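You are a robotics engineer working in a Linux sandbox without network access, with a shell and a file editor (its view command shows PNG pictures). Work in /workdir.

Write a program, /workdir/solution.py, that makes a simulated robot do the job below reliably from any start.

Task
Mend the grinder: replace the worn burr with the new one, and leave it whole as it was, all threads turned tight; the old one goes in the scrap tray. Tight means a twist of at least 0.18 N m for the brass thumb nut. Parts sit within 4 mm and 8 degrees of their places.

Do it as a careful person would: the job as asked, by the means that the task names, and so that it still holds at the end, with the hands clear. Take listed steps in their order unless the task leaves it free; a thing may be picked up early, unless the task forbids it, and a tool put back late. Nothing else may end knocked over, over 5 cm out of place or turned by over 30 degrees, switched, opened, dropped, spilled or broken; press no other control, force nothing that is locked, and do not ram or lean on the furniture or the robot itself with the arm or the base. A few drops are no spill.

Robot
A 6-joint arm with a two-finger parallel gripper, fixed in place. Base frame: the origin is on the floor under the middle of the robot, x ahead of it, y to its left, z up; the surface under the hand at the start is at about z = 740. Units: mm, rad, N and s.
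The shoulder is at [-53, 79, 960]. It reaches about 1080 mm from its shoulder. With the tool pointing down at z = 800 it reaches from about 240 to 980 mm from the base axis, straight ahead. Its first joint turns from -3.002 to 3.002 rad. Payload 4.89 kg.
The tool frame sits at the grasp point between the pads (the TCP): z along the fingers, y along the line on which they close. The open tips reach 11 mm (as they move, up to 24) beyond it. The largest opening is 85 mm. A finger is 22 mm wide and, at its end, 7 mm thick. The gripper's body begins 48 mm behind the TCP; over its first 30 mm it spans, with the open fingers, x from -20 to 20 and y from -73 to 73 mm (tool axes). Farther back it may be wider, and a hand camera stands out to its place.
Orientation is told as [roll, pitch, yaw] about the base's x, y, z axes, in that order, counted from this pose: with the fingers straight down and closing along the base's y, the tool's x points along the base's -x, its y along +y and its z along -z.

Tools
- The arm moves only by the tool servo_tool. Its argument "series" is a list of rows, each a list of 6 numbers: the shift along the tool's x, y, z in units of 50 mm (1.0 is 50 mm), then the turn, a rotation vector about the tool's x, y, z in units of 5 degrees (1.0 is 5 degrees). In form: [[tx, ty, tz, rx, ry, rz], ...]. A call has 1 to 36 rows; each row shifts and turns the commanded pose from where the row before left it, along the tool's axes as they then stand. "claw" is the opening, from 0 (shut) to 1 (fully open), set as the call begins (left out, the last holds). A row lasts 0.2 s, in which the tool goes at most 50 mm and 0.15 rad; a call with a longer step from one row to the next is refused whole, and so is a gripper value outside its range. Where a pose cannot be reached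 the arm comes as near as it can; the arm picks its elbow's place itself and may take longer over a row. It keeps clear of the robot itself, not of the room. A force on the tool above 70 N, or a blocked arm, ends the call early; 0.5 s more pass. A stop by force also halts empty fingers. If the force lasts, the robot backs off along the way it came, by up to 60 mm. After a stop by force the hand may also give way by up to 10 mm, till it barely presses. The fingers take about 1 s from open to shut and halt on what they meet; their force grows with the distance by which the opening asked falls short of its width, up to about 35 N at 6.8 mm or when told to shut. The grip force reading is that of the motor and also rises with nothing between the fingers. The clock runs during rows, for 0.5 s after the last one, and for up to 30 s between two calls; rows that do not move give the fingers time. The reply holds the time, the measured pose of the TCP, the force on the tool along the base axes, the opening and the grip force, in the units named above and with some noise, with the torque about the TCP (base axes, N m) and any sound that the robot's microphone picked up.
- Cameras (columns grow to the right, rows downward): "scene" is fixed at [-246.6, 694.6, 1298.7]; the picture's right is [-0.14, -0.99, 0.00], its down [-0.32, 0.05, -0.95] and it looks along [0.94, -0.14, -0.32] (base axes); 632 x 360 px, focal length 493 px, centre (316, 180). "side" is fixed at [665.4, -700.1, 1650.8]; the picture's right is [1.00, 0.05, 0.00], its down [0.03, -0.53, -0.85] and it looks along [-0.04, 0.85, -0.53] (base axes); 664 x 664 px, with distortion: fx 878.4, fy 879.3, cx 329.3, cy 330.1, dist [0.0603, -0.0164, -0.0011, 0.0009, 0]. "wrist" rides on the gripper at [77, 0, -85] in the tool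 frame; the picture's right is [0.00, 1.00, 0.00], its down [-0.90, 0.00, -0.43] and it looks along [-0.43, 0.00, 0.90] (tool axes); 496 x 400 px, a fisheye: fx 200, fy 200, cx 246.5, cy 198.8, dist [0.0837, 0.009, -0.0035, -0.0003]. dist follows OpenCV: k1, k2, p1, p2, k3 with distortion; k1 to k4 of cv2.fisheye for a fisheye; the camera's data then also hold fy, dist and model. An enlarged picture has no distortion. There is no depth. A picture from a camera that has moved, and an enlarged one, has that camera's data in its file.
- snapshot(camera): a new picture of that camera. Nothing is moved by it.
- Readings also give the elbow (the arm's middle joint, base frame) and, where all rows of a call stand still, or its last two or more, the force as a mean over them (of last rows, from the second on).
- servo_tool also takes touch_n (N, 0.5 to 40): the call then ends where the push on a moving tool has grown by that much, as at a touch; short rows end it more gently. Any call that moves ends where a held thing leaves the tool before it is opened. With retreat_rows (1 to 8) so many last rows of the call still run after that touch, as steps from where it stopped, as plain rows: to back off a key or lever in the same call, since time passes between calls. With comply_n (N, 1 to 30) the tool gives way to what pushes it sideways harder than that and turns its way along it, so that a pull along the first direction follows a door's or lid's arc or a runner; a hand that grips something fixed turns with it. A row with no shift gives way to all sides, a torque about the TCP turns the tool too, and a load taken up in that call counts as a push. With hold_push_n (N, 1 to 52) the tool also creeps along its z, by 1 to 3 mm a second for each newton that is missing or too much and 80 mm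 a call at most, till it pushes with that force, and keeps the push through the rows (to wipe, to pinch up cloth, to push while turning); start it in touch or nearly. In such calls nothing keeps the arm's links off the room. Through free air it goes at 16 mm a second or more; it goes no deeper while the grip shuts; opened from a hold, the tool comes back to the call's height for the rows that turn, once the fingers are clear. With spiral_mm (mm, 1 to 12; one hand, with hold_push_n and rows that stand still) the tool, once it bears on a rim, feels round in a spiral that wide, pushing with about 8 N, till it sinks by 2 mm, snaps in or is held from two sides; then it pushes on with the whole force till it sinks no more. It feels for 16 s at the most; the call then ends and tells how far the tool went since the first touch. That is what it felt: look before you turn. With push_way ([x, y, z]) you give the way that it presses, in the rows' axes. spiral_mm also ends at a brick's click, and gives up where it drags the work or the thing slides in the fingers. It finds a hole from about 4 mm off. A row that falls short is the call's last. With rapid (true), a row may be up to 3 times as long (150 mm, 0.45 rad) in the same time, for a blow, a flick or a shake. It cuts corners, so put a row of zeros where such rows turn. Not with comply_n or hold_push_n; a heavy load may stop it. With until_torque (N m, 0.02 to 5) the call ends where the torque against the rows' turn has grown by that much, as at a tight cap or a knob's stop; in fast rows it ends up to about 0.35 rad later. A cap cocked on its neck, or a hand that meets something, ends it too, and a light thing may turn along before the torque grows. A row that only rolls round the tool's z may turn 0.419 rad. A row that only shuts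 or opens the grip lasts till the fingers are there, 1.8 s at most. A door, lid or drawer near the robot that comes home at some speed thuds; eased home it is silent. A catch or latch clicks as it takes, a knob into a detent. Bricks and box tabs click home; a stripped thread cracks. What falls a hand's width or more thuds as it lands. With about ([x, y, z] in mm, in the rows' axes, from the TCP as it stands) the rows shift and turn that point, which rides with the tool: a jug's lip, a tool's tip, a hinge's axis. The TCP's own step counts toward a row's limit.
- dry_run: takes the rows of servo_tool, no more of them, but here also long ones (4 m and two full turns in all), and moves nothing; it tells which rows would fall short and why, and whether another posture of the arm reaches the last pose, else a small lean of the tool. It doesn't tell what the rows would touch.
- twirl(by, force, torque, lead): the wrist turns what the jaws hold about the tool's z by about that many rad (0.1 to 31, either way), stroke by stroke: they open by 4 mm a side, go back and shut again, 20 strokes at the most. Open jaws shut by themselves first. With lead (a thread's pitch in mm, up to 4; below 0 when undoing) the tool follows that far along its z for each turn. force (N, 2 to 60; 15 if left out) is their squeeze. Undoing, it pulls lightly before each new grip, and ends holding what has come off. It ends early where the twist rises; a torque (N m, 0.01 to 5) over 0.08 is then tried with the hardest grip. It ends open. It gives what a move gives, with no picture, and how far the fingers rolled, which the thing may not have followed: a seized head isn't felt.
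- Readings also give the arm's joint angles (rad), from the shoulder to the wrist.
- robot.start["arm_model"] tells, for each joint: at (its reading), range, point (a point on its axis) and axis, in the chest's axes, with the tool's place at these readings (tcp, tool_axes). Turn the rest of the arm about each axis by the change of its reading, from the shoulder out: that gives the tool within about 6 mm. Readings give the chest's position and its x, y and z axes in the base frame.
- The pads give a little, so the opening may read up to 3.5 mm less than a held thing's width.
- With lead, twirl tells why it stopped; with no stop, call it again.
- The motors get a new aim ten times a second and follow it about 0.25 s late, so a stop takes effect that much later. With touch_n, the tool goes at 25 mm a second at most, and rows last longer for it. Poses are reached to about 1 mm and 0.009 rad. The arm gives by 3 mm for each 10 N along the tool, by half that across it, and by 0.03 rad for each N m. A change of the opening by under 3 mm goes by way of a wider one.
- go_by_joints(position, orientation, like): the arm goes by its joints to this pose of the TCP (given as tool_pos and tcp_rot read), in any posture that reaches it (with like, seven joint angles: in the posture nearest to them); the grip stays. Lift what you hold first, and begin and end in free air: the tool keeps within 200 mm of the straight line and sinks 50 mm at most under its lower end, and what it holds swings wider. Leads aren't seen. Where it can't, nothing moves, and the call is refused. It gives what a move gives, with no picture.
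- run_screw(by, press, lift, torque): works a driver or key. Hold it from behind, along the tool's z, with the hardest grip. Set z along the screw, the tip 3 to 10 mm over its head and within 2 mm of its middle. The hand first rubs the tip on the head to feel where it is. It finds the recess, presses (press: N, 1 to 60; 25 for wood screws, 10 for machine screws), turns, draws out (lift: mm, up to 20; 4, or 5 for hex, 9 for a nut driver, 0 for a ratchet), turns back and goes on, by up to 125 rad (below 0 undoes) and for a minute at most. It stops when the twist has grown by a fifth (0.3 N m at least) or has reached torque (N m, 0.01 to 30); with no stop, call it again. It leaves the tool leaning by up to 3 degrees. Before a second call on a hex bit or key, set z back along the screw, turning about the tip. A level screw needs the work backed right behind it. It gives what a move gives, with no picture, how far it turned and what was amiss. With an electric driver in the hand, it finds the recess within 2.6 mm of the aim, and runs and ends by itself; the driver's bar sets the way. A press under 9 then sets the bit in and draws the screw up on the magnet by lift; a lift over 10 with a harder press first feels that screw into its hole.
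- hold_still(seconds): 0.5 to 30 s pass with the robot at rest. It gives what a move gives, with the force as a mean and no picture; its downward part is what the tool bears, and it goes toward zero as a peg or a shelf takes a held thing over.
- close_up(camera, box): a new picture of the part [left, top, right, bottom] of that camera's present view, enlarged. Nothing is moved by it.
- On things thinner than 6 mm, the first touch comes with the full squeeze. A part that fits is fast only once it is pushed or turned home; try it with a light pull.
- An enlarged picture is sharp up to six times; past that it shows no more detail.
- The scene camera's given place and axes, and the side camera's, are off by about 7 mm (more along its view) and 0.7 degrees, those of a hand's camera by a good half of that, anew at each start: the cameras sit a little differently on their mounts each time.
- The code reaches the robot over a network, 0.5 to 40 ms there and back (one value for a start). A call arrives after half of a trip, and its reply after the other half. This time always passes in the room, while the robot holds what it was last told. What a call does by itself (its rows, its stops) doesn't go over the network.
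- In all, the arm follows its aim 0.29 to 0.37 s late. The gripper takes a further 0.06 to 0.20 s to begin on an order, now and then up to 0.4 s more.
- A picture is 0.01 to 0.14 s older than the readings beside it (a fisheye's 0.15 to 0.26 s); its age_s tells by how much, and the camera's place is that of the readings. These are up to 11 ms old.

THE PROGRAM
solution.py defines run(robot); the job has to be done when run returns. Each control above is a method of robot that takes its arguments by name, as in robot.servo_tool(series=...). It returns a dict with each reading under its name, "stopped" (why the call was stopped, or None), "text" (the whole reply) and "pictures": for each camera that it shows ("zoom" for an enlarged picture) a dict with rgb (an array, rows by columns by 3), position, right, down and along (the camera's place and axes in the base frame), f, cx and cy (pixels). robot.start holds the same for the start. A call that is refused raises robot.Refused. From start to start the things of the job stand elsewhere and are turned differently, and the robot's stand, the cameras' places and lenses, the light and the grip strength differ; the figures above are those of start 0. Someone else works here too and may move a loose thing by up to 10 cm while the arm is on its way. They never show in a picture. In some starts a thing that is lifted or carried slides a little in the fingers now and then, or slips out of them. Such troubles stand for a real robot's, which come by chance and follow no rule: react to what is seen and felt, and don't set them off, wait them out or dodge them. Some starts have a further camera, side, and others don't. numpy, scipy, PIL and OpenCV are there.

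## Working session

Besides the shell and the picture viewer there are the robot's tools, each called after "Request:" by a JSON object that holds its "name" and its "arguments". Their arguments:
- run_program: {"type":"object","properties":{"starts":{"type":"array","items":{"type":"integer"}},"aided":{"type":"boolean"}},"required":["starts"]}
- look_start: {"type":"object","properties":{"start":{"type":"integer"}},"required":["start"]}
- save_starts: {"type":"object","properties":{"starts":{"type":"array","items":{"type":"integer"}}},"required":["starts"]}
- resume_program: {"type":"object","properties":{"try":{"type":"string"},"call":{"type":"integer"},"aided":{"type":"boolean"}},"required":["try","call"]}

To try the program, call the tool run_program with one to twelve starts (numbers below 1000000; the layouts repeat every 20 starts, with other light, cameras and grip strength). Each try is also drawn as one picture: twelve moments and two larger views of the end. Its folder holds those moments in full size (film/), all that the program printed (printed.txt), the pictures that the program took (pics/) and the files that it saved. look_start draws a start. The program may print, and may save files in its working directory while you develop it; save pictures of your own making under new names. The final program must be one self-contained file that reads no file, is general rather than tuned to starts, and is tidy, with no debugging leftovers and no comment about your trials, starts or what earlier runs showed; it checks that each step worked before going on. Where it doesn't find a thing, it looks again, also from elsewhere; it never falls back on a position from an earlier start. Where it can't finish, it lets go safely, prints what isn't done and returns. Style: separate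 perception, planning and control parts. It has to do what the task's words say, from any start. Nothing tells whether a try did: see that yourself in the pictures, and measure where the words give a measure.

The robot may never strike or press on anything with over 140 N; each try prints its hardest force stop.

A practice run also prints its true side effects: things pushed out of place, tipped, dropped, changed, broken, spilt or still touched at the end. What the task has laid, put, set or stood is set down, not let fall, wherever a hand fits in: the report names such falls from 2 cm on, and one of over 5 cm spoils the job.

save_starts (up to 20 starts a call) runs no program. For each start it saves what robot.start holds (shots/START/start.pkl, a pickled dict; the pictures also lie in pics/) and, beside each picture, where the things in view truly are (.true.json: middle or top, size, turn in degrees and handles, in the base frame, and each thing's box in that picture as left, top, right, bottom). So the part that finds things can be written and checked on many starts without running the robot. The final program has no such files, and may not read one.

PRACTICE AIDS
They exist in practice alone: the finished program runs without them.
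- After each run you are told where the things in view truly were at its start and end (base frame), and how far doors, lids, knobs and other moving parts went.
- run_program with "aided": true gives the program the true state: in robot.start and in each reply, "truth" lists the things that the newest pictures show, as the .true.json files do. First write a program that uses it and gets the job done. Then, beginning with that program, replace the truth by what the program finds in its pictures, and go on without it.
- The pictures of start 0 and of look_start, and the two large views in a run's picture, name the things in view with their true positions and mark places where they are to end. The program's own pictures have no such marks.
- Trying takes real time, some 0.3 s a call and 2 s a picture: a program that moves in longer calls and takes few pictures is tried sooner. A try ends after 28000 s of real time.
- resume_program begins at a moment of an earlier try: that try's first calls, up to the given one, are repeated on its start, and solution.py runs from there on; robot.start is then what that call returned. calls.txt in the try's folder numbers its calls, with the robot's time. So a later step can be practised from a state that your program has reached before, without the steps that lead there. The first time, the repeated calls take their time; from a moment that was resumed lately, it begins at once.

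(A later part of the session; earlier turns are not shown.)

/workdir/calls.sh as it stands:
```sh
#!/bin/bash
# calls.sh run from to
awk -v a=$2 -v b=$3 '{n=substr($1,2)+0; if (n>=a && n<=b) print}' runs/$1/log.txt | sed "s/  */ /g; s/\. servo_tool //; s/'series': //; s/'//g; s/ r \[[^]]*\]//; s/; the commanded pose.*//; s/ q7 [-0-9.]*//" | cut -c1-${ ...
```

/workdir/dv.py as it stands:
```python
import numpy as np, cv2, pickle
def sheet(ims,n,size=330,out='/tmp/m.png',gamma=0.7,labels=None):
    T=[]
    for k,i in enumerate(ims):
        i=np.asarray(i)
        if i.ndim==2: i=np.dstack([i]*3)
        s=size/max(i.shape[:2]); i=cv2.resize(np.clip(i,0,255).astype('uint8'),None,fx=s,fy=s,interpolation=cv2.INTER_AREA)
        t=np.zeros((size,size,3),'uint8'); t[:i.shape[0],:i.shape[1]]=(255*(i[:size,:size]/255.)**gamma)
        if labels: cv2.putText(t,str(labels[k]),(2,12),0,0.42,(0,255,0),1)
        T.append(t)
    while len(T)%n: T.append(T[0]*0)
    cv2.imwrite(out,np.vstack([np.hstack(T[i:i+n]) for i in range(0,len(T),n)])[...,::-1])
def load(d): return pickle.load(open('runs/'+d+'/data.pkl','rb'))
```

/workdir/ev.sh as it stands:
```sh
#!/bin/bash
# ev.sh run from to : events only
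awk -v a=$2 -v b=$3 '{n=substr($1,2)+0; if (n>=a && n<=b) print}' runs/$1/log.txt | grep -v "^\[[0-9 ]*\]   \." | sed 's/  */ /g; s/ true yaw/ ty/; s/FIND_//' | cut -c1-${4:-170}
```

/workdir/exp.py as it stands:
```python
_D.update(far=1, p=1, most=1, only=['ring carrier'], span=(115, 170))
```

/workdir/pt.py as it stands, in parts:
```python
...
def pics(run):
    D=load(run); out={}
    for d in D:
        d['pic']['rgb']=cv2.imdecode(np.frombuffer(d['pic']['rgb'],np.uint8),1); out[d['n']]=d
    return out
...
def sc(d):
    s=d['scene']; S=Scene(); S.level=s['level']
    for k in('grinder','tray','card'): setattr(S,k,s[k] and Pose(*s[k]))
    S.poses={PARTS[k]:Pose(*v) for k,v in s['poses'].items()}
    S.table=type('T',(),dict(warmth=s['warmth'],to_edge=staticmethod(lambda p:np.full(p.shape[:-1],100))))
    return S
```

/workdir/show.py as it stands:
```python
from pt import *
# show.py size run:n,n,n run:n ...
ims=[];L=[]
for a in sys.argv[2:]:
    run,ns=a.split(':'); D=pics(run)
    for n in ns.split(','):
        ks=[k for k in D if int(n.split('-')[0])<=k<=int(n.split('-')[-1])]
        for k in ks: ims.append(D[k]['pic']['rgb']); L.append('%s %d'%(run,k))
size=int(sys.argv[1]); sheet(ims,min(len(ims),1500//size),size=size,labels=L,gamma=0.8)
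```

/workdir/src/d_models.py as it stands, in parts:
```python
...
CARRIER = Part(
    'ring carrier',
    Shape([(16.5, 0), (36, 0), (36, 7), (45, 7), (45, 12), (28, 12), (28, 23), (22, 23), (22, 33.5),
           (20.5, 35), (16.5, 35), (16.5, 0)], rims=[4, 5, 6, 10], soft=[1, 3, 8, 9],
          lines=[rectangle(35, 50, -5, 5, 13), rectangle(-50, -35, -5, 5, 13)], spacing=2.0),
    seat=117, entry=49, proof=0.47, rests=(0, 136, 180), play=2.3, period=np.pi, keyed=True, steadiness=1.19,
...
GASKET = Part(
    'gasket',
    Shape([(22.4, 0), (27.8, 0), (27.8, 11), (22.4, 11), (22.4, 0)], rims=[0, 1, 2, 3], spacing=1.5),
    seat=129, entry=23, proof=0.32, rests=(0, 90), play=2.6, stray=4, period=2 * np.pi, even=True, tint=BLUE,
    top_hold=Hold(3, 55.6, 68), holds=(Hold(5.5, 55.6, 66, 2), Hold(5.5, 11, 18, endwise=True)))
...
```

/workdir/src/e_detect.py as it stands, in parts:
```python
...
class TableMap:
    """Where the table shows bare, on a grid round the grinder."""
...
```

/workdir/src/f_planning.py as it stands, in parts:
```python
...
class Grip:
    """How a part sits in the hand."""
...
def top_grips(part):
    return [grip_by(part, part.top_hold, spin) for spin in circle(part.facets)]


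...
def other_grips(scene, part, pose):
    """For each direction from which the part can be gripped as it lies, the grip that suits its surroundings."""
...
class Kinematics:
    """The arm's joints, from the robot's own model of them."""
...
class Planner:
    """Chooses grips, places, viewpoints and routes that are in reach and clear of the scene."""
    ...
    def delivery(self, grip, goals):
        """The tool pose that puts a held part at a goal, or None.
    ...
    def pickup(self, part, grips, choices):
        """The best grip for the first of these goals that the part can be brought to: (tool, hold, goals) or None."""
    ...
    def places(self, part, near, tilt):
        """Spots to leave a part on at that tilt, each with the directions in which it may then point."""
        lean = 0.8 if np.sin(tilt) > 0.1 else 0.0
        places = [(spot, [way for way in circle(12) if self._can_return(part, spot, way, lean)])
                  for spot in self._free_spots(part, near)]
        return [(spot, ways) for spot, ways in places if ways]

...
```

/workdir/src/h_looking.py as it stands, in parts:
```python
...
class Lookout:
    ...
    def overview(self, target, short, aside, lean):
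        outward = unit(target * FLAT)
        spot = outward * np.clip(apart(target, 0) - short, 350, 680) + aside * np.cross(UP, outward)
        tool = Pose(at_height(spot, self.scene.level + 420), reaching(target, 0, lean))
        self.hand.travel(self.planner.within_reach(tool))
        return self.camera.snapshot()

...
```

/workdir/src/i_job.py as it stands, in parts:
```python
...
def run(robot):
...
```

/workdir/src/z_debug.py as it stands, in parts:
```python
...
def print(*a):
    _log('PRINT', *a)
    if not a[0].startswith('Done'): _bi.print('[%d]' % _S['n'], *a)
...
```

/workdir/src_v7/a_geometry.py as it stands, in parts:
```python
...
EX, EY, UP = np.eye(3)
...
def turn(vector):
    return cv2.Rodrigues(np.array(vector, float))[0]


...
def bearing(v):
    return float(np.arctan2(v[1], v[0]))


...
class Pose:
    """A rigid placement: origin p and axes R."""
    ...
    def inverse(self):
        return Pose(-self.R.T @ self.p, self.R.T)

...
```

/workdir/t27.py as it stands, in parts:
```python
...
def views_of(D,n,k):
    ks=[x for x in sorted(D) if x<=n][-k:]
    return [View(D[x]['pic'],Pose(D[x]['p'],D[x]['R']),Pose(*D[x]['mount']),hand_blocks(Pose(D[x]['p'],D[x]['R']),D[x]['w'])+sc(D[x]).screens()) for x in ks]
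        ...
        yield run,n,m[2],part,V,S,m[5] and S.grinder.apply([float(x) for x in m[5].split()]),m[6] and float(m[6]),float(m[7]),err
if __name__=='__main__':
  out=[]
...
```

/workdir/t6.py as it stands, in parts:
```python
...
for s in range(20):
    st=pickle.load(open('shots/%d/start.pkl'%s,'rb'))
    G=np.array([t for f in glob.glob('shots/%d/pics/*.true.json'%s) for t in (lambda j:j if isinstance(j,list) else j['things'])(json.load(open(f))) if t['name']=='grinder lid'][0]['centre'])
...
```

```bash
cd /workdir; ls shots | head -30 | tr '\n' ' '; cat > t44.py <<'E'
from t27 import *
def setup(run,n):
    D=pics(run); S=sc(D[max(k for k in D if k<=n)])
    snaps=[k for k in sorted(D) if D[k]['tag']=='snapshot' and D[k]['scene']['grinder']][:3]
    S.table=TableMap([views_of(D,k,1)[0] for k in snaps],S.grinder.p)
    st=pickle.load(open('shots/%d/start.pkl'%(int(run.split('start')[1])%20),'rb'))
    return S,Planner(S,Kinematics(st))
if __name__=='__main__':
  S,P=setup('035_start221',109); pose=Pose((398.91,348.46,774.7),turn(EX*np.pi)@turn(UP*1.0)); S.missing=None; S.poses[CARRIER]=pose
  t=time.time()
  ch=[partial(rest_goals,P.places(CARRIER,pose.p,t_),t_) for t_ in np.radians(CARRIER.rests)]
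  r=P.pickup(CARRIER,other_grips(S,CARRIER,pose),ch); print(time.time()-t)
  g=Grip(CARRIER,r[1],r[0].inverse()@pose); T=P.delivery(g,r[2])
  print(r[1],np.degrees(r[0].tilt),ch.index(r[2]),'release tilt',np.degrees((T@g.pose).tilt),np.degrees(T.tilt),T.p, np.degrees(bearing(r[0].R[:,1]@pose.R)))
  S,P=setup('035_start225',484)
  print(P.pickup(GASKET,top_grips(GASKET),[partial(seat_goals,S)]))
E
python3 t44.py
```

```text
0 1 10 11 12 13 14 15 16 17 18 19 2 3 4 5 6 7 8 9 3.171746015548706
Hold(height=3, width=72, opening=84, leeway=1, offset=0.0, endwise=False) 120.00000000000001 0 release tilt 65.00000000000004 125.00000000000001 [236.26 360.74 782.11] 122.70422048691768
(<pt.Pose object at 0x7f7d38017cb0>, Hold(height=3, width=55.6, opening=68, leeway=0.0, offset=0.0, endwise=False), functools.partial(<function seat_goals at 0x7f7d38057420>, <pt.Scene object at 0x7f7d3837ed70>))
```

```bash
cd /workdir; cp -r src src_v8; ./build.sh src/z_debug.py src/z_drop.py exp.py
```

```text
2105 solution.py
```

Request:
{"name": "run_program", "arguments": {"starts": [227,236,221,222,223,225], "aided": true}}

```text
start 227: the program ran to its end; ended at 1594 s after 519 calls; force stops 0; side effects: none; picture: runs/036_start227/film.png
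truly, at the start (base frame, mm): new burr middle [275.0, 518.0, 752.0], turned 108.0 degrees; ring carrier middle [619.0, 527.0, 874.0], turned -45.0 degrees; hopper gasket middle [619.0, 527.0, 874.0], turned -45.0 degrees; grinder hopper middle [619.0, 527.0, 922.0], turned -45.0 degrees; grinder lid middle [619.0, 527.0, 972.0], turned -45.0 degrees; scrap tray top [873.0, 357.0, 744.0], turned -45.0 degrees
truly, at the end (base frame, mm): new burr middle [619.0, 527.0, 867.0], turned 79.0 degrees; ring carrier middle [619.0, 527.0, 874.0], turned -46.0 degrees; hopper gasket middle [619.0, 527.0, 874.0], turned -33.0 degrees; grinder hopper middle [619.0, 527.0, 922.0], turned -47.0 degrees; grinder lid middle [619.0, 527.0, 972.0], turned -45.0 degrees; worn burr middle [873.0, 356.0, 756.0], turned -66.0 degrees; scrap tray top [873.0, 357.0, 744.0], turned -45.0 degrees
[87] Trying again: dropped by the harness.

start 236: the program ran to its end; ended at 1706 s after 496 calls; force stops 0; side effects: none; picture: runs/036_start236/film.png
truly, at the start (base frame, mm): new burr middle [406.0, 308.0, 752.0], turned 119.0 degrees; ring carrier middle [689.0, 385.0, 874.0], turned -45.0 degrees; hopper gasket middle [689.0, 385.0, 874.0], turned -45.0 degrees; grinder hopper middle [689.0, 385.0, 922.0], turned -45.0 degrees; grinder lid middle [689.0, 385.0, 972.0], turned -45.0 degrees; scrap tray top [944.0, 216.0, 744.0], turned -45.0 degrees
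truly, at the end (base frame, mm): new burr middle [689.0, 386.0, 867.0], turned 88.0 degrees; ring carrier middle [689.0, 385.0, 874.0], turned 135.0 degrees; hopper gasket middle [689.0, 386.0, 874.0], turned 91.0 degrees; grinder hopper middle [688.0, 385.0, 922.0], turned -40.0 degrees; grinder lid middle [689.0, 385.0, 972.0], turned -45.0 degrees; worn burr middle [944.0, 215.0, 756.0], turned -66.0 degrees; scrap tray top [944.0, 216.0, 744.0], turned -45.0 degrees
[67] Trying again: the part slipped out of the fingers.
[106] Trying again: dropped by the harness.

start 221: the program ran to its end; ended at 1122 s after 383 calls; force stops 0; side effects: none; picture: runs/036_start221/film.png
truly, at the start (base frame, mm): new burr middle [403.0, 489.0, 752.0], turned -35.0 degrees; ring carrier middle [583.0, 421.0, 874.0], turned -45.0 degrees; hopper gasket middle [583.0, 421.0, 874.0], turned -45.0 degrees; grinder hopper middle [583.0, 421.0, 922.0], turned -45.0 degrees; grinder lid middle [583.0, 421.0, 972.0], turned -45.0 degrees; scrap tray top [838.0, 251.0, 744.0], turned -45.0 degrees
truly, at the end (base frame, mm): new burr middle [584.0, 421.0, 867.0], turned -95.0 degrees; ring carrier middle [583.0, 421.0, 874.0], turned -45.0 degrees; hopper gasket middle [583.0, 422.0, 874.0], turned -58.0 degrees; grinder hopper middle [583.0, 420.0, 922.0], turned -46.0 degrees; grinder lid middle [583.0, 421.0, 972.0], turned -45.0 degrees; worn burr middle [837.0, 250.0, 756.0], turned -78.0 degrees; scrap tray top [838.0, 251.0, 744.0], turned -45.0 degrees
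[88] Trying again: dropped by the harness.

start 222: the program ran to its end; ended at 1214 s after 411 calls; force stops 0; side effects: none; picture: runs/036_start222/film.png
truly, at the start (base frame, mm): new burr middle [770.0, 105.0, 752.0], turned 81.0 degrees; ring carrier middle [660.0, -15.0, 874.0], turned -90.0 degrees; hopper gasket middle [660.0, -15.0, 874.0], turned -90.0 degrees; grinder hopper middle [660.0, -15.0, 922.0], turned -90.0 degrees; grinder lid middle [660.0, -15.0, 972.0], turned -90.0 degrees; scrap tray top [720.0, -315.0, 744.0], turned -90.0 degrees
truly, at the end (base frame, mm): new burr middle [661.0, -15.0, 867.0], turned 57.0 degrees; ring carrier middle [659.0, -15.0, 874.0], turned -90.0 degrees; hopper gasket middle [658.0, -16.0, 874.0], turned 164.0 degrees; grinder hopper middle [658.0, -16.0, 922.0], turned -90.0 degrees; grinder lid middle [658.0, -16.0, 972.0], turned -90.0 degrees; worn burr middle [720.0, -315.0, 756.0], turned -102.0 degrees; scrap tray top [720.0, -315.0, 744.0], turned -90.0 degrees; coffee grinder middle [631.0, -15.0, 821.0], turned -90.0 degrees
[90] Trying again: dropped by the harness.

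start 223: the program ran to its end; ended at 1162 s after 399 calls; force stops 0; side effects: none; picture: runs/036_start223/film.png
truly, at the start (base frame, mm): new burr middle [594.0, 451.0, 752.0], turned 86.0 degrees; ring carrier middle [654.0, 350.0, 874.0], turned -45.0 degrees; hopper gasket middle [654.0, 350.0, 874.0], turned -45.0 degrees; grinder hopper middle [654.0, 350.0, 922.0], turned -45.0 degrees; grinder lid middle [654.0, 350.0, 972.0], turned -45.0 degrees; scrap tray top [909.0, 180.0, 744.0], turned -45.0 degrees
truly, at the end (base frame, mm): new burr middle [653.0, 350.0, 867.0], turned -166.0 degrees; ring carrier middle [654.0, 350.0, 874.0], turned 135.0 degrees; hopper gasket middle [654.0, 350.0, 874.0], turned 164.0 degrees; grinder hopper middle [653.0, 350.0, 922.0], turned -47.0 degrees; grinder lid middle [654.0, 351.0, 972.0], turned -52.0 degrees; worn burr middle [908.0, 180.0, 756.0], turned -69.0 degrees; scrap tray top [909.0, 180.0, 744.0], turned -45.0 degrees
[88] Trying again: dropped by the harness.

start 225: the program ran to its end; ended at 1166 s after 395 calls; force stops 0; side effects: none; picture: runs/036_start225/film.png
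truly, at the start (base frame, mm): new burr middle [-13.0, 498.0, 752.0], turned 72.0 degrees; ring carrier middle [165.0, 660.0, 874.0], turned 0.0 degrees; hopper gasket middle [165.0, 660.0, 874.0], turned 0.0 degrees; grinder hopper middle [165.0, 660.0, 922.0], turned 0.0 degrees; grinder lid middle [165.0, 660.0, 972.0], turned 0.0 degrees; scrap tray top [465.0, 720.0, 744.0], turned 0.0 degrees
truly, at the end (base frame, mm): new burr middle [165.0, 660.0, 867.0], turned 56.0 degrees; ring carrier middle [165.0, 660.0, 874.0], turned 1.0 degrees; hopper gasket middle [164.0, 660.0, 874.0], turned 2.0 degrees; grinder hopper middle [166.0, 660.0, 922.0], turned -2.0 degrees; grinder lid middle [165.0, 661.0, 972.0], turned 0.0 degrees; worn burr middle [466.0, 719.0, 756.0], turned -29.0 degrees; scrap tray top [465.0, 720.0, 744.0], turned 0.0 degrees; coffee grinder middle [165.0, 631.0, 821.0], turned 0.0 degrees
[90] Trying again: dropped by the harness.
```

```bash
cd /workdir; ./ev.sh 036_start227 86 290 150 | grep -E "ANYHOW|PICKUP.*choice|PRINT|PART" | cut -c1-150 | head -42; echo; ./ev.sh 036_start236 100 240 150 | grep -E "ANYHOW|PICKUP.*choice|PRINT|PART" | head -24
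```

```text
[87 187] PRINT Trying again: dropped by the harness.
[97 208] ANYHOW ring carrier v4 at [ 0. 0. 156.] reach 62 q 0.29 G[ 5. 0. 148.] [625.13 523.23 870.19] yaw -43.2 tilt 7.6 ERR [ 51.81 160.43 113.53] t
[107 242] ANYHOW ring carrier v4 at [ 81. -149. 32.] reach 32 q 0.59 G[ 80. -150. 34.] [566.6 349.26 782.97] yaw -12.0 tilt 122.7 ERR [-0.18 0.36 -0.5
[107 242] PICKUP ring carrier any ('[560.98 348.61 791.2 ] yaw -106.6 tilt 126.5', 72, 'choice', 0)
[122 289] PART ring carrier v2 q 0.23 [547.4 203.12 739.24] yaw -49.2 tilt 0.0 ERR [ 5.4 -0.88 -0.26] ty -54.0 tilt 0 (@122)
[130 309] ANYHOW ring carrier v4 at [ 181. -270. 32.] reach 32 q 0.86 G[ 171. -284. 17.] [541.91 204.12 739.04] yaw -54.4 tilt 0.1 ERR [-0.08 0.13 -0.
[130 309] PRINT Done: take off the ring carrier.
[134 322] PART thumb nut v2 q 0.79 [618.88 526.94 890.24] yaw -44.3 tilt 0.0 ERR [-0.12 -0.06 -0.26] ty -45.0 tilt 0 (@134)
[134 322] PICKUP thumb nut top ('[618.88 526.94 917.95] yaw -149.3 tilt 180.0', 27, 'choice', 0)
[147 413] PART thumb nut v2 q 0.85 [618.48 526.82 893.54] yaw 105.4 tilt 2.3 ERR [-0.25 -0.05 0.03] ty 112.0 tilt 0 (@147)
[147 413] PICKUP thumb nut top ('[618.48 526.82 921.24] yaw -149.7 tilt 180.0', 27, 'choice', 0)
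[160 504] PART thumb nut v2 q 0.86 [618.72 526.85 896.25] yaw -104.6 tilt 2.0 ERR [-0.03 -0.06 -0.26] ty -99.0 tilt 0 (@160)
[160 504] PICKUP thumb nut top ('[618.72 526.85 923.96] yaw -149.6 tilt 180.0', 27, 'choice', 0)
[173 597] PART thumb nut v2 q 0.89 [618.31 526.81 898.15] yaw 45.6 tilt 2.8 ERR [-0.36 -0.04 -0.36] ty 53.0 tilt 0 (@173)
[173 597] PICKUP thumb nut top ('[618.31 526.81 925.85] yaw -149.4 tilt 180.0', 27, 'choice', 0)
[186 633] PART thumb nut v2 q 0.90 [618.63 526.61 897.99] yaw 94.8 tilt 2.9 ERR [-0.25 -0.03 -0.52] ty 54.0 tilt 0 (@186)
[186 633] PICKUP thumb nut top ('[618.63 526.61 925.7 ] yaw -145.2 tilt 180.0', 27, 'choice', 0)
[199 694] PART thumb nut v2 q 0.85 [618.81 526.2 898.79] yaw 123.9 tilt 2.7 ERR [-0.25 -0.46 0.28] ty 51.0 tilt 0 (@199)
[199 694] PICKUP thumb nut top ('[618.81 526.2 926.5 ] yaw -146.1 tilt 180.0', 27, 'choice', 0)
[212 729] PART thumb nut v2 q 0.76 [618.99 526.64 898.39] yaw 171.3 tilt 2.6 ERR [-0.28 -0.17 -0.12] ty 50.0 tilt 0 (@212)
[212 729] PICKUP thumb nut top ('[618.99 526.64 926.1 ] yaw -143.7 tilt 180.0', 27, 'choice', 0)
[225 784] PART thumb nut v2 q 0.88 [618.22 526.59 897.98] yaw -144.0 tilt 2.7 ERR [-0.45 -0.26 -0.53] ty 51.0 tilt 0 (@225)
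[225 784] PICKUP thumb nut top ('[618.22 526.59 925.69] yaw -144.0 tilt 180.0', 27, 'choice', 0)
[238 837] PART thumb nut v2 q 0.88 [618.4 526.12 898.69] yaw -99.7 tilt 2.8 ERR [-0.48 -0.53 0.18] ty 55.0 tilt 0 (@238)
[238 837] PICKUP thumb nut top ('[618.4 526.12 926.4 ] yaw -144.7 tilt 180.0', 27, 'choice', 0)
[253 866] PART thumb nut v2 q 0.90 [419. 527.07 739.24] yaw -84.1 tilt 0.0 ERR [ 0. 0.07 -0.26] ty 71.0 tilt 0 (@253)
[253 866] PRINT Done: take off the thumb nut.
[257 872] PART auger v2 q 0.87 [618.73 526.8 878.24] yaw -45.1 tilt 0.0 ERR [-0.27 -0.2 -0.76] ty -45.0 tilt 0 (@257)
[257 872] PICKUP auger top ('[618.73 526.8 904.28] yaw -165.1 tilt 180.0', 21.4, 'choice', 0)
[272 904] PART auger v2 q 0.91 [338.59 647.05 739.24] yaw 0.2 tilt 0.0 ERR [-0.41 0.05 -0.76] ty 1.0 tilt 0 (@272)
[272 904] PRINT Done: take off the auger.
[276 911] PART worn burr v2 q 0.74 [618.84 526.76 854.24] yaw -44.3 tilt 0.0 ERR [-0.16 -0.24 -0.76] ty -45.0 tilt 0 (@276)
[276 911] PICKUP worn burr top ('[618.84 526.76 879.22] yaw -149.3 tilt 180.0', 35, 'choice', 0)

[106 236] PRINT Trying again: dropped by the harness.
[116 257] ANYHOW ring carrier v4 at [ 0. 0. 156.] reach 62 q 0.32 G[ 3. -7. 134.] [688.75 383.53 857.09] yaw -49.8 tilt 19.6 ERR [173.25 -75.79 107.57
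[126 288] ANYHOW ring carrier v4 at [-179. -83. 32.] reach 32 q 0.63 G[-175. -72. 26.] [506.15 446.35 779.36] yaw -36.7 tilt 142.6 ERR [-0.16 0.62 -0.
[126 288] PICKUP ring carrier any ('[502.26 448.13 787.99] yaw -119.0 tilt 124.1', 72, 'choice', 0)
[140 333] PART ring carrier v2 q 0.61 [362.51 483.75 739.54] yaw -25.3 tilt 0.0 ERR [-0.49 -0.25 0.04] ty 155.0 tilt 0 (@140)
[140 333] PRINT Done: take off the ring carrier.
[144 339] PART thumb nut v2 q 0.82 [689.56 385.91 890.54] yaw -43.7 tilt 0.0 ERR [0.56 0.91 0.04] ty -45.0 tilt 0 (@144)
[144 339] PICKUP thumb nut top ('[689.56 385.91 918.24] yaw -163.7 tilt 180.0', 27, 'choice', 0)
[157 428] PART thumb nut v2 q 0.83 [689.08 385.56 894.89] yaw 116.2 tilt 0.9 ERR [0.17 0.48 1.39] ty 109.0 tilt 0 (@157)
[157 428] PICKUP thumb nut top ('[689.08 385.56 922.6 ] yaw -153.8 tilt 180.0', 27, 'choice', 0)
[170 517] PART thumb nut v2 q 0.87 [689.15 385.3 897.06] yaw -94.3 tilt 2.1 ERR [0.36 0.48 0.56] ty -102.0 tilt 0 (@170)
[170 517] PICKUP thumb nut top ('[689.15 385.3 924.77] yaw -154.3 tilt 180.0', 27, 'choice', 0)
[183 594] PART thumb nut v2 q 0.86 [689.08 385.28 899.29] yaw -43.5 tilt 2.0 ERR [0.07 0.53 0.79] ty 51.0 tilt 0 (@183)
[183 594] PICKUP thumb nut top ('[689.08 385.28 927. ] yaw -163.5 tilt 180.0', 27, 'choice', 0)
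[196 692] PART thumb nut v2 q 0.88 [688.92 385.42 898.17] yaw 113.2 tilt 2.4 ERR [ 0.2 0.56 -0.33] ty 51.0 tilt 0 (@196)
[196 692] PICKUP thumb nut top ('[688.92 385.42 925.88] yaw -156.8 tilt 180.0', 27, 'choice', 0)
[209 766] PART thumb nut v2 q 0.80 [690.24 386.18 896.67] yaw -98.2 tilt 0.8 ERR [ 1.29 1.09 -1.83] ty 51.0 tilt 0 (@209)
[209 766] PICKUP thumb nut top ('[690.24 386.18 924.38] yaw -158.3 tilt 180.0', 27, 'choice', 0)
[222 864] PART thumb nut v2 q 0.87 [688.82 385.39 898.69] yaw 48.8 tilt 2.4 ERR [0.1 0.54 0.18] ty 46.0 tilt 0 (@222)
[222 864] PICKUP thumb nut top ('[688.82 385.39 926.4 ] yaw -161.2 tilt 180.0', 27, 'choice', 0)
[235 966] PART thumb nut v2 q 0.85 [688.74 385.58 898.53] yaw 147.6 tilt 2.4 ERR [-0.01 0.76 0.02] ty 42.0 tilt 0 (@235)
[235 966] PICKUP thumb nut top ('[688.74 385.58 926.24] yaw -152.4 tilt 180.0', 27, 'choice', 0)
```

```bash
cd /workdir; for r in runs/03[0-6]*; do [ -f $r/log.txt ] && echo -n "$(basename $r | sed 's/_start/:/') $(grep -c "twirl {'by': -31" $r/log.txt)/$(grep -c "twirl {'by': 31" $r/log.txt)  "; done; echo; grep "twirl {'by': -31" runs/036_start227/log.txt | sed 's/  */ /g' | cut -c1-520
```

```text
030:140 4/2  030:141 3/2  030:142 5/2  030:143 3/2  030:144 3/2  030:146 3/2  030:147 3/2  030:154 3/2  030:155 3/2  030:157 3/2  030:158 3/2  030:159 3/2  031:160 3/0  031:161 5/2  031:162 3/2  031:163 3/2  031:164 3/2  031:165 3/2  031:166 3/2  031:167 3/2  031:168 3/2  031:170 4/2  031:171 5/2  031:176 3/2  032:142 3/2  032:144 3/2  032:160 3/2  032:166 3/2  032:180 4/2  032:183 3/3  032:185 3/2  032:189 3/2  032:192 3/2  032:193 3/2  032:194 3/2  032:197 3/2  033:200 3/2  033:201 0/0  033:202 6/2  033:204 3/2  033:205 3/2  033:207 3/3  033:208 3/2  033:210 3/2  033:213 3/2  033:214 3/2  033:216 3/2  033:219 6/2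  034:207 3/2  034:214 3/2  034:216 3/2  035:221 0/0  035:222 0/0  035:223 0/0  035:225 3/2  035:227 0/0  035:236 5/2  036:221 3/2  036:222 4/2  036:223 3/2  036:225 3/2  036:227 8/2  036:236 8/2  
[141 402] . twirl {'by': -31, 'force': 20, 'torque': 0.6, 'lead': -1.25} p [619.5, 526.7, 923.2] e [ 0.59 -0.28 5.25] r [-0.006, -0.004, -3.136] F [-0.13, 0.05, 0.15] T [-0.02, 0.01, 0.0] w 41.6 0.1 q7 -2.569 ['fingers rolled: -15.184', 'strokes: 6'] 
[154 494] . twirl {'by': -31, 'force': 20, 'torque': 0.6, 'lead': -1.25} p [618.4, 526.6, 925.5] e [-0.13 -0.24 4.2 ] r [-0.016, 0.014, -3.135] F [0.11, 0.06, 0.22] T [0.0, -0.03, -0.01] w 41.5 0.1 q7 -2.571 ['fingers rolled: -15.184', 'strokes: 6'] 
[167 586] . twirl {'by': -31, 'force': 20, 'torque': 0.6, 'lead': -1.25} p [618.4, 526.8, 926.7] e [-0.36 0.02 2.74] r [0.005, 0.002, -3.131] F [-0.05, 0.02, -0.05] T [0.0, -0.01, -0.02] w 41.6 0.1 q7 -2.571 ['fingers rolled: -15.184', 'strokes: 6'] 
[180 625] . twirl {'by': -31, 'force': 20, 'torque': 0.6, 'lead': -1.25} p [618.7, 526.5, 925.7] e [ 0.33 -0.39 -0.1 ] r [0.002, 0.003, 1.393] F [0.12, -0.2, 0.21] T [0.0, -0.02, 0.01] w 39.4 0.0 q7 -0.813 ['fingers rolled: -0.733', 'strokes: 2', 'stopped: the twist at the wrist rose to the torque asked for'] 
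[193 686] . twirl {'by': -31, 'force': 20, 'torque': 0.6, 'lead': -1.25} p [618.8, 526.6, 926.5] e [ 0.14 -0.08 0.8 ] r [0.004, -0.003, 1.115] F [0.09, 0.18, -0.01] T [0.04, -0.01, -0.01] w 40.0 0.0 q7 -0.536 ['fingers rolled: -2.635', 'strokes: 5', 'stopped: the twist at the wrist rose to the torque asked for'] 
[206 721] . twirl {'by': -31, 'force': 20, 'torque': 0.6, 'lead': -1.25} p [618.7, 526.2, 926.1] e [-0.03 0. -0.4 ] r [0.002, 0.0, 1.419] F [0.03, 0.13, 0.03] T [0.0, 0.0, 0.0] w 39.9 0.0 q7 -0.84 ['fingers rolled: -0.716', 'strokes: 2', 'stopped: the twist at the wrist rose to the torque asked for'] 
[219 775] . twirl {'by': -31, 'force': 20, 'torque': 0.6, 'lead': -1.25} p [619.0, 526.7, 927.8] e [0.02 0.12 1.7 ] r [0.002, -0.002, 1.414] F [0.03, 0.06, 0.08] T [-0.04, 0.02, -0.02] w 40.8 0.0 q7 -0.833 ['fingers rolled: -4.904', 'strokes: 4', 'stopped: the twist at the wrist rose to the torque asked for'] 
[232 829] . twirl {'by': -31, 'force': 20, 'torque': 0.6, 'lead': -1.25} p [619.0, 527.6, 926.4] e [0.72 0.99 0.71] r [0.0, 0.002, 1.401] F [-0.13, 0.2, -0.25] T [-0.04, -0.01, 0.01] w 40.3 0.1 q7 -0.82 ['fingers rolled: -4.904', 'strokes: 4', 'stopped: the twist at the wrist rose to the torque asked for'] 
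```

```bash
cd /workdir; ./calls.sh 036_start227 173 200 260
```

```text
[173 597] . close_up {camera: wrist, box: [251, 138, 331, 217]} 
[173 597] FIND_PART thumb nut v2 q 0.89 [618.31 526.81 898.15] yaw 45.6 tilt 2.8 ERR [-0.36 -0.04 -0.36] true yaw 53.0 tilt 0 (@173)
[173 597] PICKUP thumb nut top ([618.31 526.81 925.85] yaw -149.4 tilt 180.0, 27, choice, 0)
[174 601] {7, claw: 0.49} p [619.3, 527.4, 951.7] e [0.99 0.59 0. ] F [0.04, -0.04, -0.06] T [-0.05, 0.03, 0.04] w 42.1 0.1 
[175 603] {7} p [618.7, 527.4, 944.1] e [0.39 0.59 0.4 ] F [-0.02, 0.05, 0.23] T [-0.02, 0.03, -0.01] w 42.1 0.2 
[176 606] {10, touch_n: 6} p [618.6, 526.5, 925.7] e [ 0.23 -0.39 -0.15] F [0.07, 0.23, -0.52] T [0.01, 0.02, -0.02] w 42.1 0.1 
[177 607] {1, claw: 0.0} p [618.5, 526.5, 925.8] e [ 0.13 -0.39 -0.05] F [0.18, 0.17, 0.05] T [0.01, -0.01, 0.0] w 25.8 36.1 
[178 608] {8, touch_n: 8} p [618.6, 526.5, 925.8] e [ 0.23 -0.39 -10.6 ] F [-1.4, -1.6, -0.2] T [0.0, 0.04, -0.02] w 25.8 36.1 ["stopped in row 5: the force on the tool changed by as much as was asked
[179 610] {3, touch_n: 15} p [618.6, 526.5, 925.8] e [ 0.23 -0.39 0. ] F [-0.59, -0.89, 0.06] T [0.0, 0.01, 0.02] w 25.8 36.0 
[180 625] . twirl {by: -31, force: 20, torque: 0.6, lead: -1.25} p [618.7, 526.5, 925.7] e [ 0.33 -0.39 -0.1 ] F [0.12, -0.2, 0.21] T [0.0, -0.02, 0.01] w 39.4 0.0 [fingers rolled: -0.733, strokes: 2, stopped: the twist at the wrist rose to the torque asked fo
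[181 626] {1, claw: 0.49} p [618.7, 526.5, 925.7] e [0. 0. 0.] F [-0.04, -0.18, -0.03] T [0.02, -0.04, -0.01] w 42.3 0.1 
[182 628] {5} p [618.7, 526.6, 946.7] e [0. 0.1 0.04] F [0.2, 0.0, 0.3] T [0.0, 0.0, 0.03] w 42.3 0.1 
[183 631] {11, claw: 1.0} p [615.8, 564.2, 961.9] e [-0.37 0.2 0.01] F [-0.15, 0.11, 0.19] T [0.01, 0.0, -0.02] w 85.2 0.0 
[184 631] . close_up {camera: wrist, box: [167, 138, 247, 218]} 
[185 633] {7} p [655.6, 518.5, 962.1] e [0.54 0.19 0.21] F [0.24, -0.36, -0.04] T [0.01, 0.0, 0.01] w 85.2 0.2 
[186 633] . close_up {camera: wrist, box: [251, 137, 330, 216]} 
[186 633] FIND_PART thumb nut v2 q 0.90 [618.63 526.61 897.99] yaw 94.8 tilt 2.9 ERR [-0.25 -0.03 -0.52] true yaw 54.0 tilt 0 (@186)
[186 633] PICKUP thumb nut top ([618.63 526.61 925.7 ] yaw -145.2 tilt 180.0, 27, choice, 0)
[187 637] {6, claw: 0.49} p [618.6, 526.6, 951.6] e [-0.03 -0.01 0.01] F [-0.06, -0.11, 0.29] T [0.02, -0.03, 0.01] w 41.9 0.2 
[188 639] {7} p [618.8, 527.1, 943.0] e [ 0.17 0.49 -0.59] F [-0.01, -0.42, 0.21] T [0.0, 0.0, 0.01] w 41.9 0.1 
[189 641] {10, touch_n: 6} p [618.6, 526.6, 926.0] e [-0.06 -0.08 0.3 ] F [-0.13, 0.01, 0.31] T [-0.01, 0.02, -0.04] w 41.9 0.0 
[190 643] {1, claw: 0.0} p [618.6, 526.6, 926.1] e [-0.06 -0.08 0.4 ] F [-0.15, -0.09, 0.16] T [-0.02, -0.03, -0.1] w 26.5 35.4 
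[191 644] {8, touch_n: 8} p [618.6, 526.6, 926.2] e [-0.06 -0.08 -9.73] F [-1.4, -0.3, 0.3] T [-0.01, -0.02, -0.03] w 26.5 35.1 ["stopped in row 5: the force on the tool changed by as much as was asked
[192 646] {3, touch_n: 15} p [618.6, 526.6, 926.2] e [-0.06 -0.08 0.5 ] F [-0.08, -0.23, 0.24] T [-0.01, 0.02, -0.08] w 26.5 35.5 
[193 686] . twirl {by: -31, force: 20, torque: 0.6, lead: -1.25} p [618.8, 526.6, 926.5] e [ 0.14 -0.08 0.8 ] F [0.09, 0.18, -0.01] T [0.04, -0.01, -0.01] w 40.0 0.0 [fingers rolled: -2.635, strokes: 5, stopped: the twist at the wrist rose to the torque asked 
[194 687] {1, claw: 0.49} p [618.8, 526.6, 926.5] e [0. 0. 0.] F [-0.07, -0.07, -0.2] T [0.0, 0.03, 0.04] w 42.2 0.0 
[195 689] {5} p [618.4, 526.4, 945.9] e [-0.4 -0.2 0.38] F [0.0, -0.4, 0.5] T [-0.04, -0.01, 0.02] w 42.2 0.2 
[196 691] {9, claw: 1.0} p [616.0, 563.9, 962.7] e [-0.09 -0.37 0.01] F [-0.04, 0.15, 0.22] T [-0.01, 0.0, 0.03] w 84.9 0.0 
[197 691] . close_up {camera: wrist, box: [168, 138, 248, 218]} 
[198 694] {7} p [654.6, 518.7, 962.8] e [-0.4 0.1 0.11] F [0.18, -0.08, -0.17] T [-0.01, -0.02, 0.08] w 84.9 0.1 
[199 694] . close_up {camera: wrist, box: [250, 138, 330, 218]} 
[199 694] FIND_PART thumb nut v2 q 0.85 [618.81 526.2 898.79] yaw 123.9 tilt 2.7 ERR [-0.25 -0.46 0.28] true yaw 51.0 tilt 0 (@199)
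[199 694] PICKUP thumb nut top ([618.81 526.2 926.5 ] yaw -146.1 tilt 180.0, 27, choice, 0)
[200 697] {6, claw: 0.49} p [618.6, 526.7, 952.3] e [-0.21 0.5 -0.02] F [-0.05, 0.17, -0.38] T [0.03, 0.01, -0.01] w 42.3 0.1 
```

```bash
cd /workdir; f(){ echo == $1; grep -E "twirl \{'by': -31|FIND_PART thumb" runs/$1/log.txt | head -${2:-20} | sed "s/  */ /g; s/twirl {[^}]*}//; s/FIND_PART thumb nut v2//; s/stopped: //; s/the twist at the wrist//; s/ F \[.*\] w / w /; s/fingers rolled//" | cut -c1-190; }; f 036_start236 18; f 033_start202 13; f 033_start219 13; f 031_start161 11; f 036_start221 7; for r in runs/03[0-6]*; do grep "twirl {'by': -31" $r/log.txt | sed -n 3p | sed -E "s/.*rolled: (-[0-9.]+).*strokes: ([0-9]+)(.{0,30}).*/\1 \2 \3/"; done | sort | uniq -c
```

```text
== 036_start236
[144 339]  q 0.82 [689.56 385.91 890.54] yaw -43.7 tilt 0.0 ERR [0.56 0.91 0.04] true yaw -45.0 tilt 0 (@144)
[151 417] .  p [689.6, 385.2, 922.6] e [ 0.13 -0.72 4.36] r [-0.009, -0.012, 3.075] w 39.9 0.0 q7 -2.712 [': -15.359', 'strokes: 6'] 
[157 428]  q 0.83 [689.08 385.56 894.89] yaw 116.2 tilt 0.9 ERR [0.17 0.48 1.39] true yaw 109.0 tilt 0 (@157)
[164 506] .  p [689.5, 385.1, 926.8] e [ 0.47 -0.45 4.2 ] r [-0.011, -0.001, 3.067] w 41.5 0.1 q7 -2.704 [': -15.184', 'strokes: 6'] 
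[170 517]  q 0.87 [689.15 385.3 897.06] yaw -94.3 tilt 2.1 ERR [0.36 0.48 0.56] true yaw -102.0 tilt 0 (@170)
[177 587] .  p [689.6, 385.5, 927.0] e [0.51 0.23 2.23] r [0.0, -0.003, 1.335] w 41.2 0.1 q7 -0.969 [': -10.297', 'strokes: 6', ' rose to the torque asked for'] 
[183 594]  q 0.86 [689.08 385.28 899.29] yaw -43.5 tilt 2.0 ERR [0.07 0.53 0.79] true yaw 51.0 tilt 0 (@183)
[190 682] .  p [689.1, 385.6, 929.3] e [0.11 0.35 2.3 ] r [0.005, 0.0, 3.023] w 41.3 0.0 q7 -2.655 [': -15.359', 'strokes: 6'] 
[196 692]  q 0.88 [688.92 385.42 898.17] yaw 113.2 tilt 2.4 ERR [ 0.2 0.56 -0.33] true yaw 51.0 tilt 0 (@196)
[203 755] .  p [689.0, 385.4, 928.1] e [ 0.05 -0.06 2.22] r [0.005, 0.003, 2.997] w 38.8 0.1 q7 -2.628 [': -8.203', 'strokes: 5', ' rose to the torque asked for'] 
[209 766]  q 0.80 [690.24 386.18 896.67] yaw -98.2 tilt 0.8 ERR [ 1.29 1.09 -1.83] true yaw 51.0 tilt 0 (@209)
[216 854] .  p [689.7, 385.4, 927.7] e [-0.49 -0.81 3.32] r [0.007, 0.014, 2.946] w 39.2 0.1 q7 -2.574 [': -15.184', 'strokes: 6'] 
[222 864]  q 0.87 [688.82 385.39 898.69] yaw 48.8 tilt 2.4 ERR [0.1 0.54 0.18] true yaw 46.0 tilt 0 (@222)
[229 957] .  p [689.5, 385.3, 928.8] e [ 0.77 -0.03 2.4 ] r [0.002, -0.012, 2.053] w 39.3 0.0 q7 -1.689 [': -14.347', 'strokes: 7', ' rose to the torque asked for'] 
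[235 966]  q 0.85 [688.74 385.58 898.53] yaw 147.6 tilt 2.4 ERR [-0.01 0.76 0.02] true yaw 42.0 tilt 0 (@235)
[242 1044] .  p [689.5, 385.1, 928.3] e [ 0.71 -0.4 2.06] r [0.004, 0.002, 2.251] w 40.8 0.0 q7 -1.885 [': -10.559', 'strokes: 6', ' rose to the torque asked for'] 
[248 1054]  q 0.84 [688.72 385.57 898.33] yaw -111.1 tilt 2.6 ERR [ 0.01 0.75 -0.18] true yaw 45.0 tilt 0 (@248)
[263 1088]  q 0.93 [789.77 286.92 739.54] yaw -23.0 tilt 0.0 ERR [-0.23 -0.08 0.04] true yaw 134.0 tilt 0 (@263)
== 033_start202
[127 282]  q 0.81 [659.43 -15.12 892.22] yaw -89.9 tilt 2.9 ERR [-0.2 -0.22 1.71] true yaw -90.0 tilt 0 (@127)
[134 364] .  p [659.8, -15.4, 921.6] e [ 0.31 -0.24 3.06] r [-0.009, -0.005, 2.352] w 41.3 0.1 q7 -2.608 [': -15.184', 'strokes: 6'] 
[140 375]  q 0.83 [660.37 -15.24 893.89] yaw 59.8 tilt 0.6 ERR [ 0.35 -0.32 0.39] true yaw 66.0 tilt 0 (@140)
[147 457] .  p [659.8, -15.3, 925.2] e [-0.58 -0.02 3.6 ] r [0.002, 0.011, 2.346] w 41.7 0.0 q7 -2.594 [': -15.184', 'strokes: 6'] 
[153 468]  q 0.85 [660.07 -15.49 897.49] yaw -150.6 tilt 0.9 ERR [ 0.07 -0.37 0.99] true yaw -145.0 tilt 0 (@153)
[160 541] .  p [659.9, -15.1, 926.3] e [-0.2 0.44 1.1 ] r [0.0, -0.01, 0.567] w 41.9 0.1 q7 -0.822 [': -10.245', 'strokes: 6', ' rose to the torque asked for'] 
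[166 549]  q 0.85 [660.31 -15.24 898.59] yaw -102.5 tilt 1.2 ERR [ 0.16 -0.19 0.09] true yaw 3.0 tilt 0 (@166)
[173 593] .  p [659.2, -15.1, 927.4] e [-1.09 0.17 1.1 ] r [0.002, 0.0, -0.202] w 40.2 0.1 q7 -0.049 [': -3.072', 'strokes: 4', ' rose to the torque asked for'] 
[179 601]  q 0.88 [659.88 -15.33 898.71] yaw -101.6 tilt 2.5 ERR [ 0.19 -0.42 0.2 ] true yaw 3.0 tilt 0 (@179)
[186 645] .  p [660.2, -15.3, 927.5] e [0.29 0.1 1.08] r [0.0, -0.003, 0.224] w 39.8 0.0 q7 -0.475 [': -3.508', 'strokes: 4', ' rose to the torque asked for'] 
[192 652]  q 0.89 [659.42 -15.28 899.79] yaw -77.2 tilt 2.3 ERR [-0.28 -0.24 1.29] true yaw 162.0 tilt 0 (@192)
[199 689] .  p [660.2, -15.4, 932.7] e [ 0.71 -0.15 5.2 ] r [0.0, 0.003, 2.318] w 27.8 33.8 q7 -2.567 [': -5.76', 'strokes: 3', 'it has come off its thread and is still held'] 
[335 989]  q 0.92 [ 680.28 -155.26 739.83] yaw 5.4 tilt 0.0 ERR [0.28 0.74 0.33] true yaw 53.0 tilt 0 (@335)
== 033_start219
[125 279]  q 0.84 [618.9 456.25 890.99] yaw -44.7 tilt 0.0 ERR [-0.1 0.25 0.49] true yaw -45.0 tilt 0 (@125)
[132 358] .  p [618.6, 456.0, 923.1] e [-0.21 -0.3 4.4 ] r [-0.007, -0.012, -3.135] w 41.1 0.1 q7 -2.655 [': -15.184', 'strokes: 6'] 
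[138 370]  q 0.90 [618.58 456.11 893.84] yaw 105.4 tilt 2.1 ERR [-0.22 0.31 0.33] true yaw 113.0 tilt 0 (@138)
[145 450] .  p [618.8, 456.0, 926.7] e [ 0.19 -0.05 5.16] r [-0.012, -0.003, -3.133] w 41.7 0.2 q7 -2.658 [': -15.184', 'strokes: 6'] 
[151 460]  q 0.88 [618.51 455.97 897.59] yaw -104.5 tilt 2.3 ERR [-0.26 0.15 1.09] true yaw -98.0 tilt 0 (@151)
[158 548] .  p [618.8, 456.3, 928.7] e [0.23 0.23 3.4 ] r [0.003, 0.0, 1.605] w 41.5 0.1 q7 -1.107 [': -12.95', 'strokes: 7', 'it turns too hard, or the strokes slip, at about 0.58 N m'] 
[164 556]  q 0.92 [617.98 456.02 899.37] yaw -43.1 tilt 2.6 ERR [-0.74 0.21 0.86] true yaw -126.0 tilt 0 (@164)
[171 644] .  p [618.5, 456.2, 929.5] e [0.51 0.16 2.4 ] r [0.003, 0.004, 3.096] w 39.4 0.1 q7 -2.595 [': -15.184', 'strokes: 6'] 
[177 655]  q 0.90 [618.11 456.02 899.27] yaw 102.4 tilt 2.6 ERR [-0.61 0.21 0.76] true yaw -125.0 tilt 0 (@177)
[184 701] .  p [618.5, 456.3, 927.9] e [0.38 0.2 1. ] r [0.004, 0.0, 2.443] w 40.1 0.1 q7 -1.946 [': -4.433', 'strokes: 4', ' rose to the torque asked for'] 
[190 712]  q 0.92 [618.16 455.69 899.83] yaw -145.1 tilt 2.6 ERR [-0.56 -0.11 1.32] true yaw -126.0 tilt 0 (@190)
[197 798] .  p [618.5, 456.4, 929.7] e [0.35 0.74 2.16] r [0.007, -0.007, 2.976] w 39.1 0.1 q7 -2.478 [': -15.01', 'strokes: 6'] 
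[203 809]  q 0.90 [617.94 456.07 899.13] yaw -9.5 tilt 2.7 ERR [0.23 0.27 0.62] true yaw -125.0 tilt 0 (@203)
== 031_start161
[102 201]  q 0.82 [583.58 420.94 890.56] yaw -45.1 tilt 0.0 ERR [ 0.58 -0.06 0.06] true yaw -45.0 tilt 0 (@102)
[109 280] .  p [583.2, 420.7, 922.5] e [-0.38 -0.27 4.2 ] r [-0.004, -0.013, 3.128] w 39.9 0.0 q7 -2.656 [': -15.184', 'strokes: 6'] 
[115 291]  q 0.82 [583.12 420.62 894.79] yaw 104.2 tilt 0.8 ERR [ 0.22 -0.41 1.29] true yaw 111.0 tilt 0 (@115)
[122 370] .  p [583.4, 420.7, 926.9] e [ 0.28 -0.03 4.4 ] r [-0.003, -0.011, 3.127] w 41.6 0.1 q7 -2.655 [': -15.184', 'strokes: 6'] 
[128 381]  q 0.86 [583.31 420.63 896.68] yaw -105.8 tilt 2.2 ERR [ 0.55 -0.21 0.18] true yaw -99.0 tilt 0 (@128)
[135 453] .  p [583.4, 421.1, 927.1] e [0.2 0.56 2.71] r [0.005, 0.002, 1.581] w 41.7 0.2 q7 -1.105 [': -9.826', 'strokes: 6', ' rose to the torque asked for'] 
[141 461]  q 0.85 [583.23 420.26 899.39] yaw -44.4 tilt 2.3 ERR [ 0.25 -0.43 0.89] true yaw 52.0 tilt 0 (@141)
[148 509] .  p [583.6, 420.6, 928.8] e [0.28 0.36 1.7 ] r [-0.002, -0.002, 3.138] w 39.6 0.0 q7 -2.663 [': -5.044', 'strokes: 4', ' rose to the torque asked for'] 
[154 520]  q 0.87 [583.2 420.74 898.14] yaw 104.8 tilt 2.6 ERR [ 0.48 -0.08 -0.37] true yaw 53.0 tilt 0 (@154)
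[161 586] .  p [583.5, 421.9, 931.7] e [0.36 1.12 5.85] r [0.007, 0.0, 3.131] w 27.5 34.5 q7 -2.651 [': -12.043', 'strokes: 6', 'it has come off its thread and is still held'] 
[173 610]  q 0.90 [683.19 321.56 740.76] yaw -168.7 tilt 2.4 ERR [-0.52 0.46 1.26] true yaw 33.0 tilt 0 (@173)
== 036_start221
[112 252]  q 0.84 [583.67 420.86 890.72] yaw -45.6 tilt 0.0 ERR [ 0.67 -0.14 0.22] true yaw -45.0 tilt 0 (@112)
[119 334] .  p [583.4, 420.6, 922.8] e [-0.34 -0.38 4.37] r [-0.009, -0.007, 3.135] w 39.9 0.1 q7 -2.663 [': -15.184', 'strokes: 6'] 
[125 345]  q 0.85 [583.07 420.87 895.09] yaw 104.6 tilt 0.7 ERR [ 0.12 -0.2 1.59] true yaw 112.0 tilt 0 (@125)
[132 425] .  p [583.3, 420.7, 927.4] e [ 0.19 -0.22 4.6 ] r [-0.007, -0.004, 3.138] w 41.5 0.1 q7 -2.665 [': -15.184', 'strokes: 6'] 
[138 436]  q 0.89 [583.27 420.75 896.68] yaw -105.2 tilt 2.1 ERR [ 0.53 -0.15 0.18] true yaw -99.0 tilt 0 (@138)
[145 489] .  p [583.5, 420.6, 930.7] e [ 0.2 -0.05 6.31] r [0.009, 0.0, 3.135] w 27.5 29.2 q7 -2.656 [': -8.901', 'strokes: 4', 'it has come off its thread and is still held'] 
[157 513]  q 0.94 [683.91 320.69 739.72] yaw -35.0 tilt 0.0 ERR [-0.09 -0.31 0.22] true yaw -28.0 tilt 0 (@157)
      1 -10.228 6 '] 
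      1 -10.245 6 ', 'stopped: the twist at the 
      1 -10.263 6 ', 'stopped: the twist at the 
      1 -10.297 6 ', 'stopped: the twist at the 
      1 -10.664 6 ', 'stopped: it has come off i
      1 -10.716 6 '] 
      1 -11.397 6 '] 
     16 -12.043 5 ', 'stopped: it has come off i
      1 -12.217 5 ', 'stopped: it has come off i
      1 -12.95 7 ', 'stopped: it turns too hard
      1 -13.02 7 ', 'stopped: the twist at the 
      1 -13.107 7 '] 
      1 -13.125 7 ', 'stopped: it has come off i
      1 -13.334 7 ', 'stopped: the twist at the 
      1 -13.823 7 '] 
      5 -15.184 6 ', 'stopped: it has come off i
     10 -15.184 6 '] 
      1 -15.359 6 '] 
     10 -8.901 4 ', 'stopped: it has come off i
      2 -9.826 6 ', 'stopped: the twist at the 
```

```bash
cd /workdir; python3 show.py 375 036_start236:168-170,194-196,220-222,246-248; ./calls.sh 036_start236 248 256 330; grep -n "twirl" runs/036_start236/calls.txt | head -5 | cut -c1-300; python3 - <<'E'
from pt import *
D=load('036_start236')
for d in D:
    if d['n'] in (144,170,196,222,248): print(d['n'],[t for t in d['truth'] if 'nut' in t['name']])
E
```

```text
[248 1054] . close_up {camera: wrist, box: [242, 143, 320, 220]} 
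[248 1054] FIND_PART thumb nut v2 q 0.84 [688.72 385.57 898.33] yaw -111.1 tilt 2.6 ERR [ 0.01 0.75 -0.18] true yaw 45.0 tilt 0 (@248)
[248 1054] PICKUP thumb nut top ([688.72 385.57 926.04] yaw -156.0 tilt 180.0, 27, choice, 0)
[249 1058] {7, claw: 0.49} p [689.5, 385.6, 951.5] e [ 0.78 0.03 -0.35] F [0.37, 0.28, -0.07] T [0.01, 0.0, -0.04] w 42.4 0.0 cpu 2.2
[250 1060] {7} p [688.5, 385.6, 943.7] e [-0.22 0.03 -0.15] F [0.0, -0.07, 0.05] T [-0.01, -0.01, -0.02] w 42.4 0.0 
[251 1063] {10, touch_n: 6} p [689.7, 385.6, 925.6] e [ 1.02 0.03 -0.44] F [-0.12, -0.2, -0.13] T [0.02, 0.0, -0.01] w 42.4 0.1 
[252 1064] {1, claw: 0.0} p [689.3, 385.6, 925.7] e [ 0.62 0.03 -0.34] F [1.09, 0.17, 0.13] T [-0.03, -0.04, 0.02] w 25.9 32.8 
[253 1067] {8, touch_n: 8} p [689.4, 385.7, 936.9] e [ 0.72 0.13 -0.04] F [-0.08, -0.04, -0.24] T [0.01, 0.0, 0.0] w 25.9 32.3 
[254 1073] {27} p [789.5, 284.6, 782.9] e [-0.05 -0.54 -0.71] F [0.19, -0.29, -0.44] T [-0.01, -0.01, -0.01] w 25.9 32.8 
[255 1073] . close_up {camera: wrist, box: [198, 194, 284, 279]} 
[255 1073] FIND_IN_HAND thumb nut q 0.82 slid [ 1.38 0.12 -1.81] tipped 0.0 spin 0.0 ERR [-0.25 -1.37 1.49] true yaw 134.0 tilt 0 (@255)
[256 1075] {8} p [789.5, 286.6, 770.9] e [0.36 0.14 0.09] F [0.07, -0.08, -0.25] T [-0.03, 0.0, 0.0] w 25.9 33.4 
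[256 1075] BRING thumb nut height 765.8
151:151 416.6 s twirl
164:164 506.2 s twirl
177:177 586.9 s twirl
190:190 681.9 s twirl
203:203 755.3 s twirl
144 [{'name': 'brass thumb nut', 'centre': [689.0, 385.0, 898.0], 'size': [28.0, 28.0, 15.0], 'yaw': -45.0, 'tilt': 0, 'foot_top_z': [891.0, 906.0]}]
170 [{'name': 'brass thumb nut', 'centre': [689.0, 385.0, 904.0], 'size': [28.0, 28.0, 15.0], 'yaw': -102.0, 'tilt': 0, 'foot_top_z': [897.0, 912.0]}]
196 [{'name': 'brass thumb nut', 'centre': [689.0, 385.0, 906.0], 'size': [28.0, 28.0, 15.0], 'yaw': 51.0, 'tilt': 0, 'foot_top_z': [898.0, 913.0]}]
222 [{'name': 'brass thumb nut', 'centre': [689.0, 385.0, 906.0], 'size': [28.0, 28.0, 15.0], 'yaw': 46.0, 'tilt': 0, 'foot_top_z': [898.0, 913.0]}]
248 [{'name': 'brass thumb nut', 'centre': [689.0, 385.0, 906.0], 'size': [28.0, 28.0, 15.0], 'yaw': 45.0, 'tilt': 0, 'foot_top_z': [898.0, 913.0]}]
```

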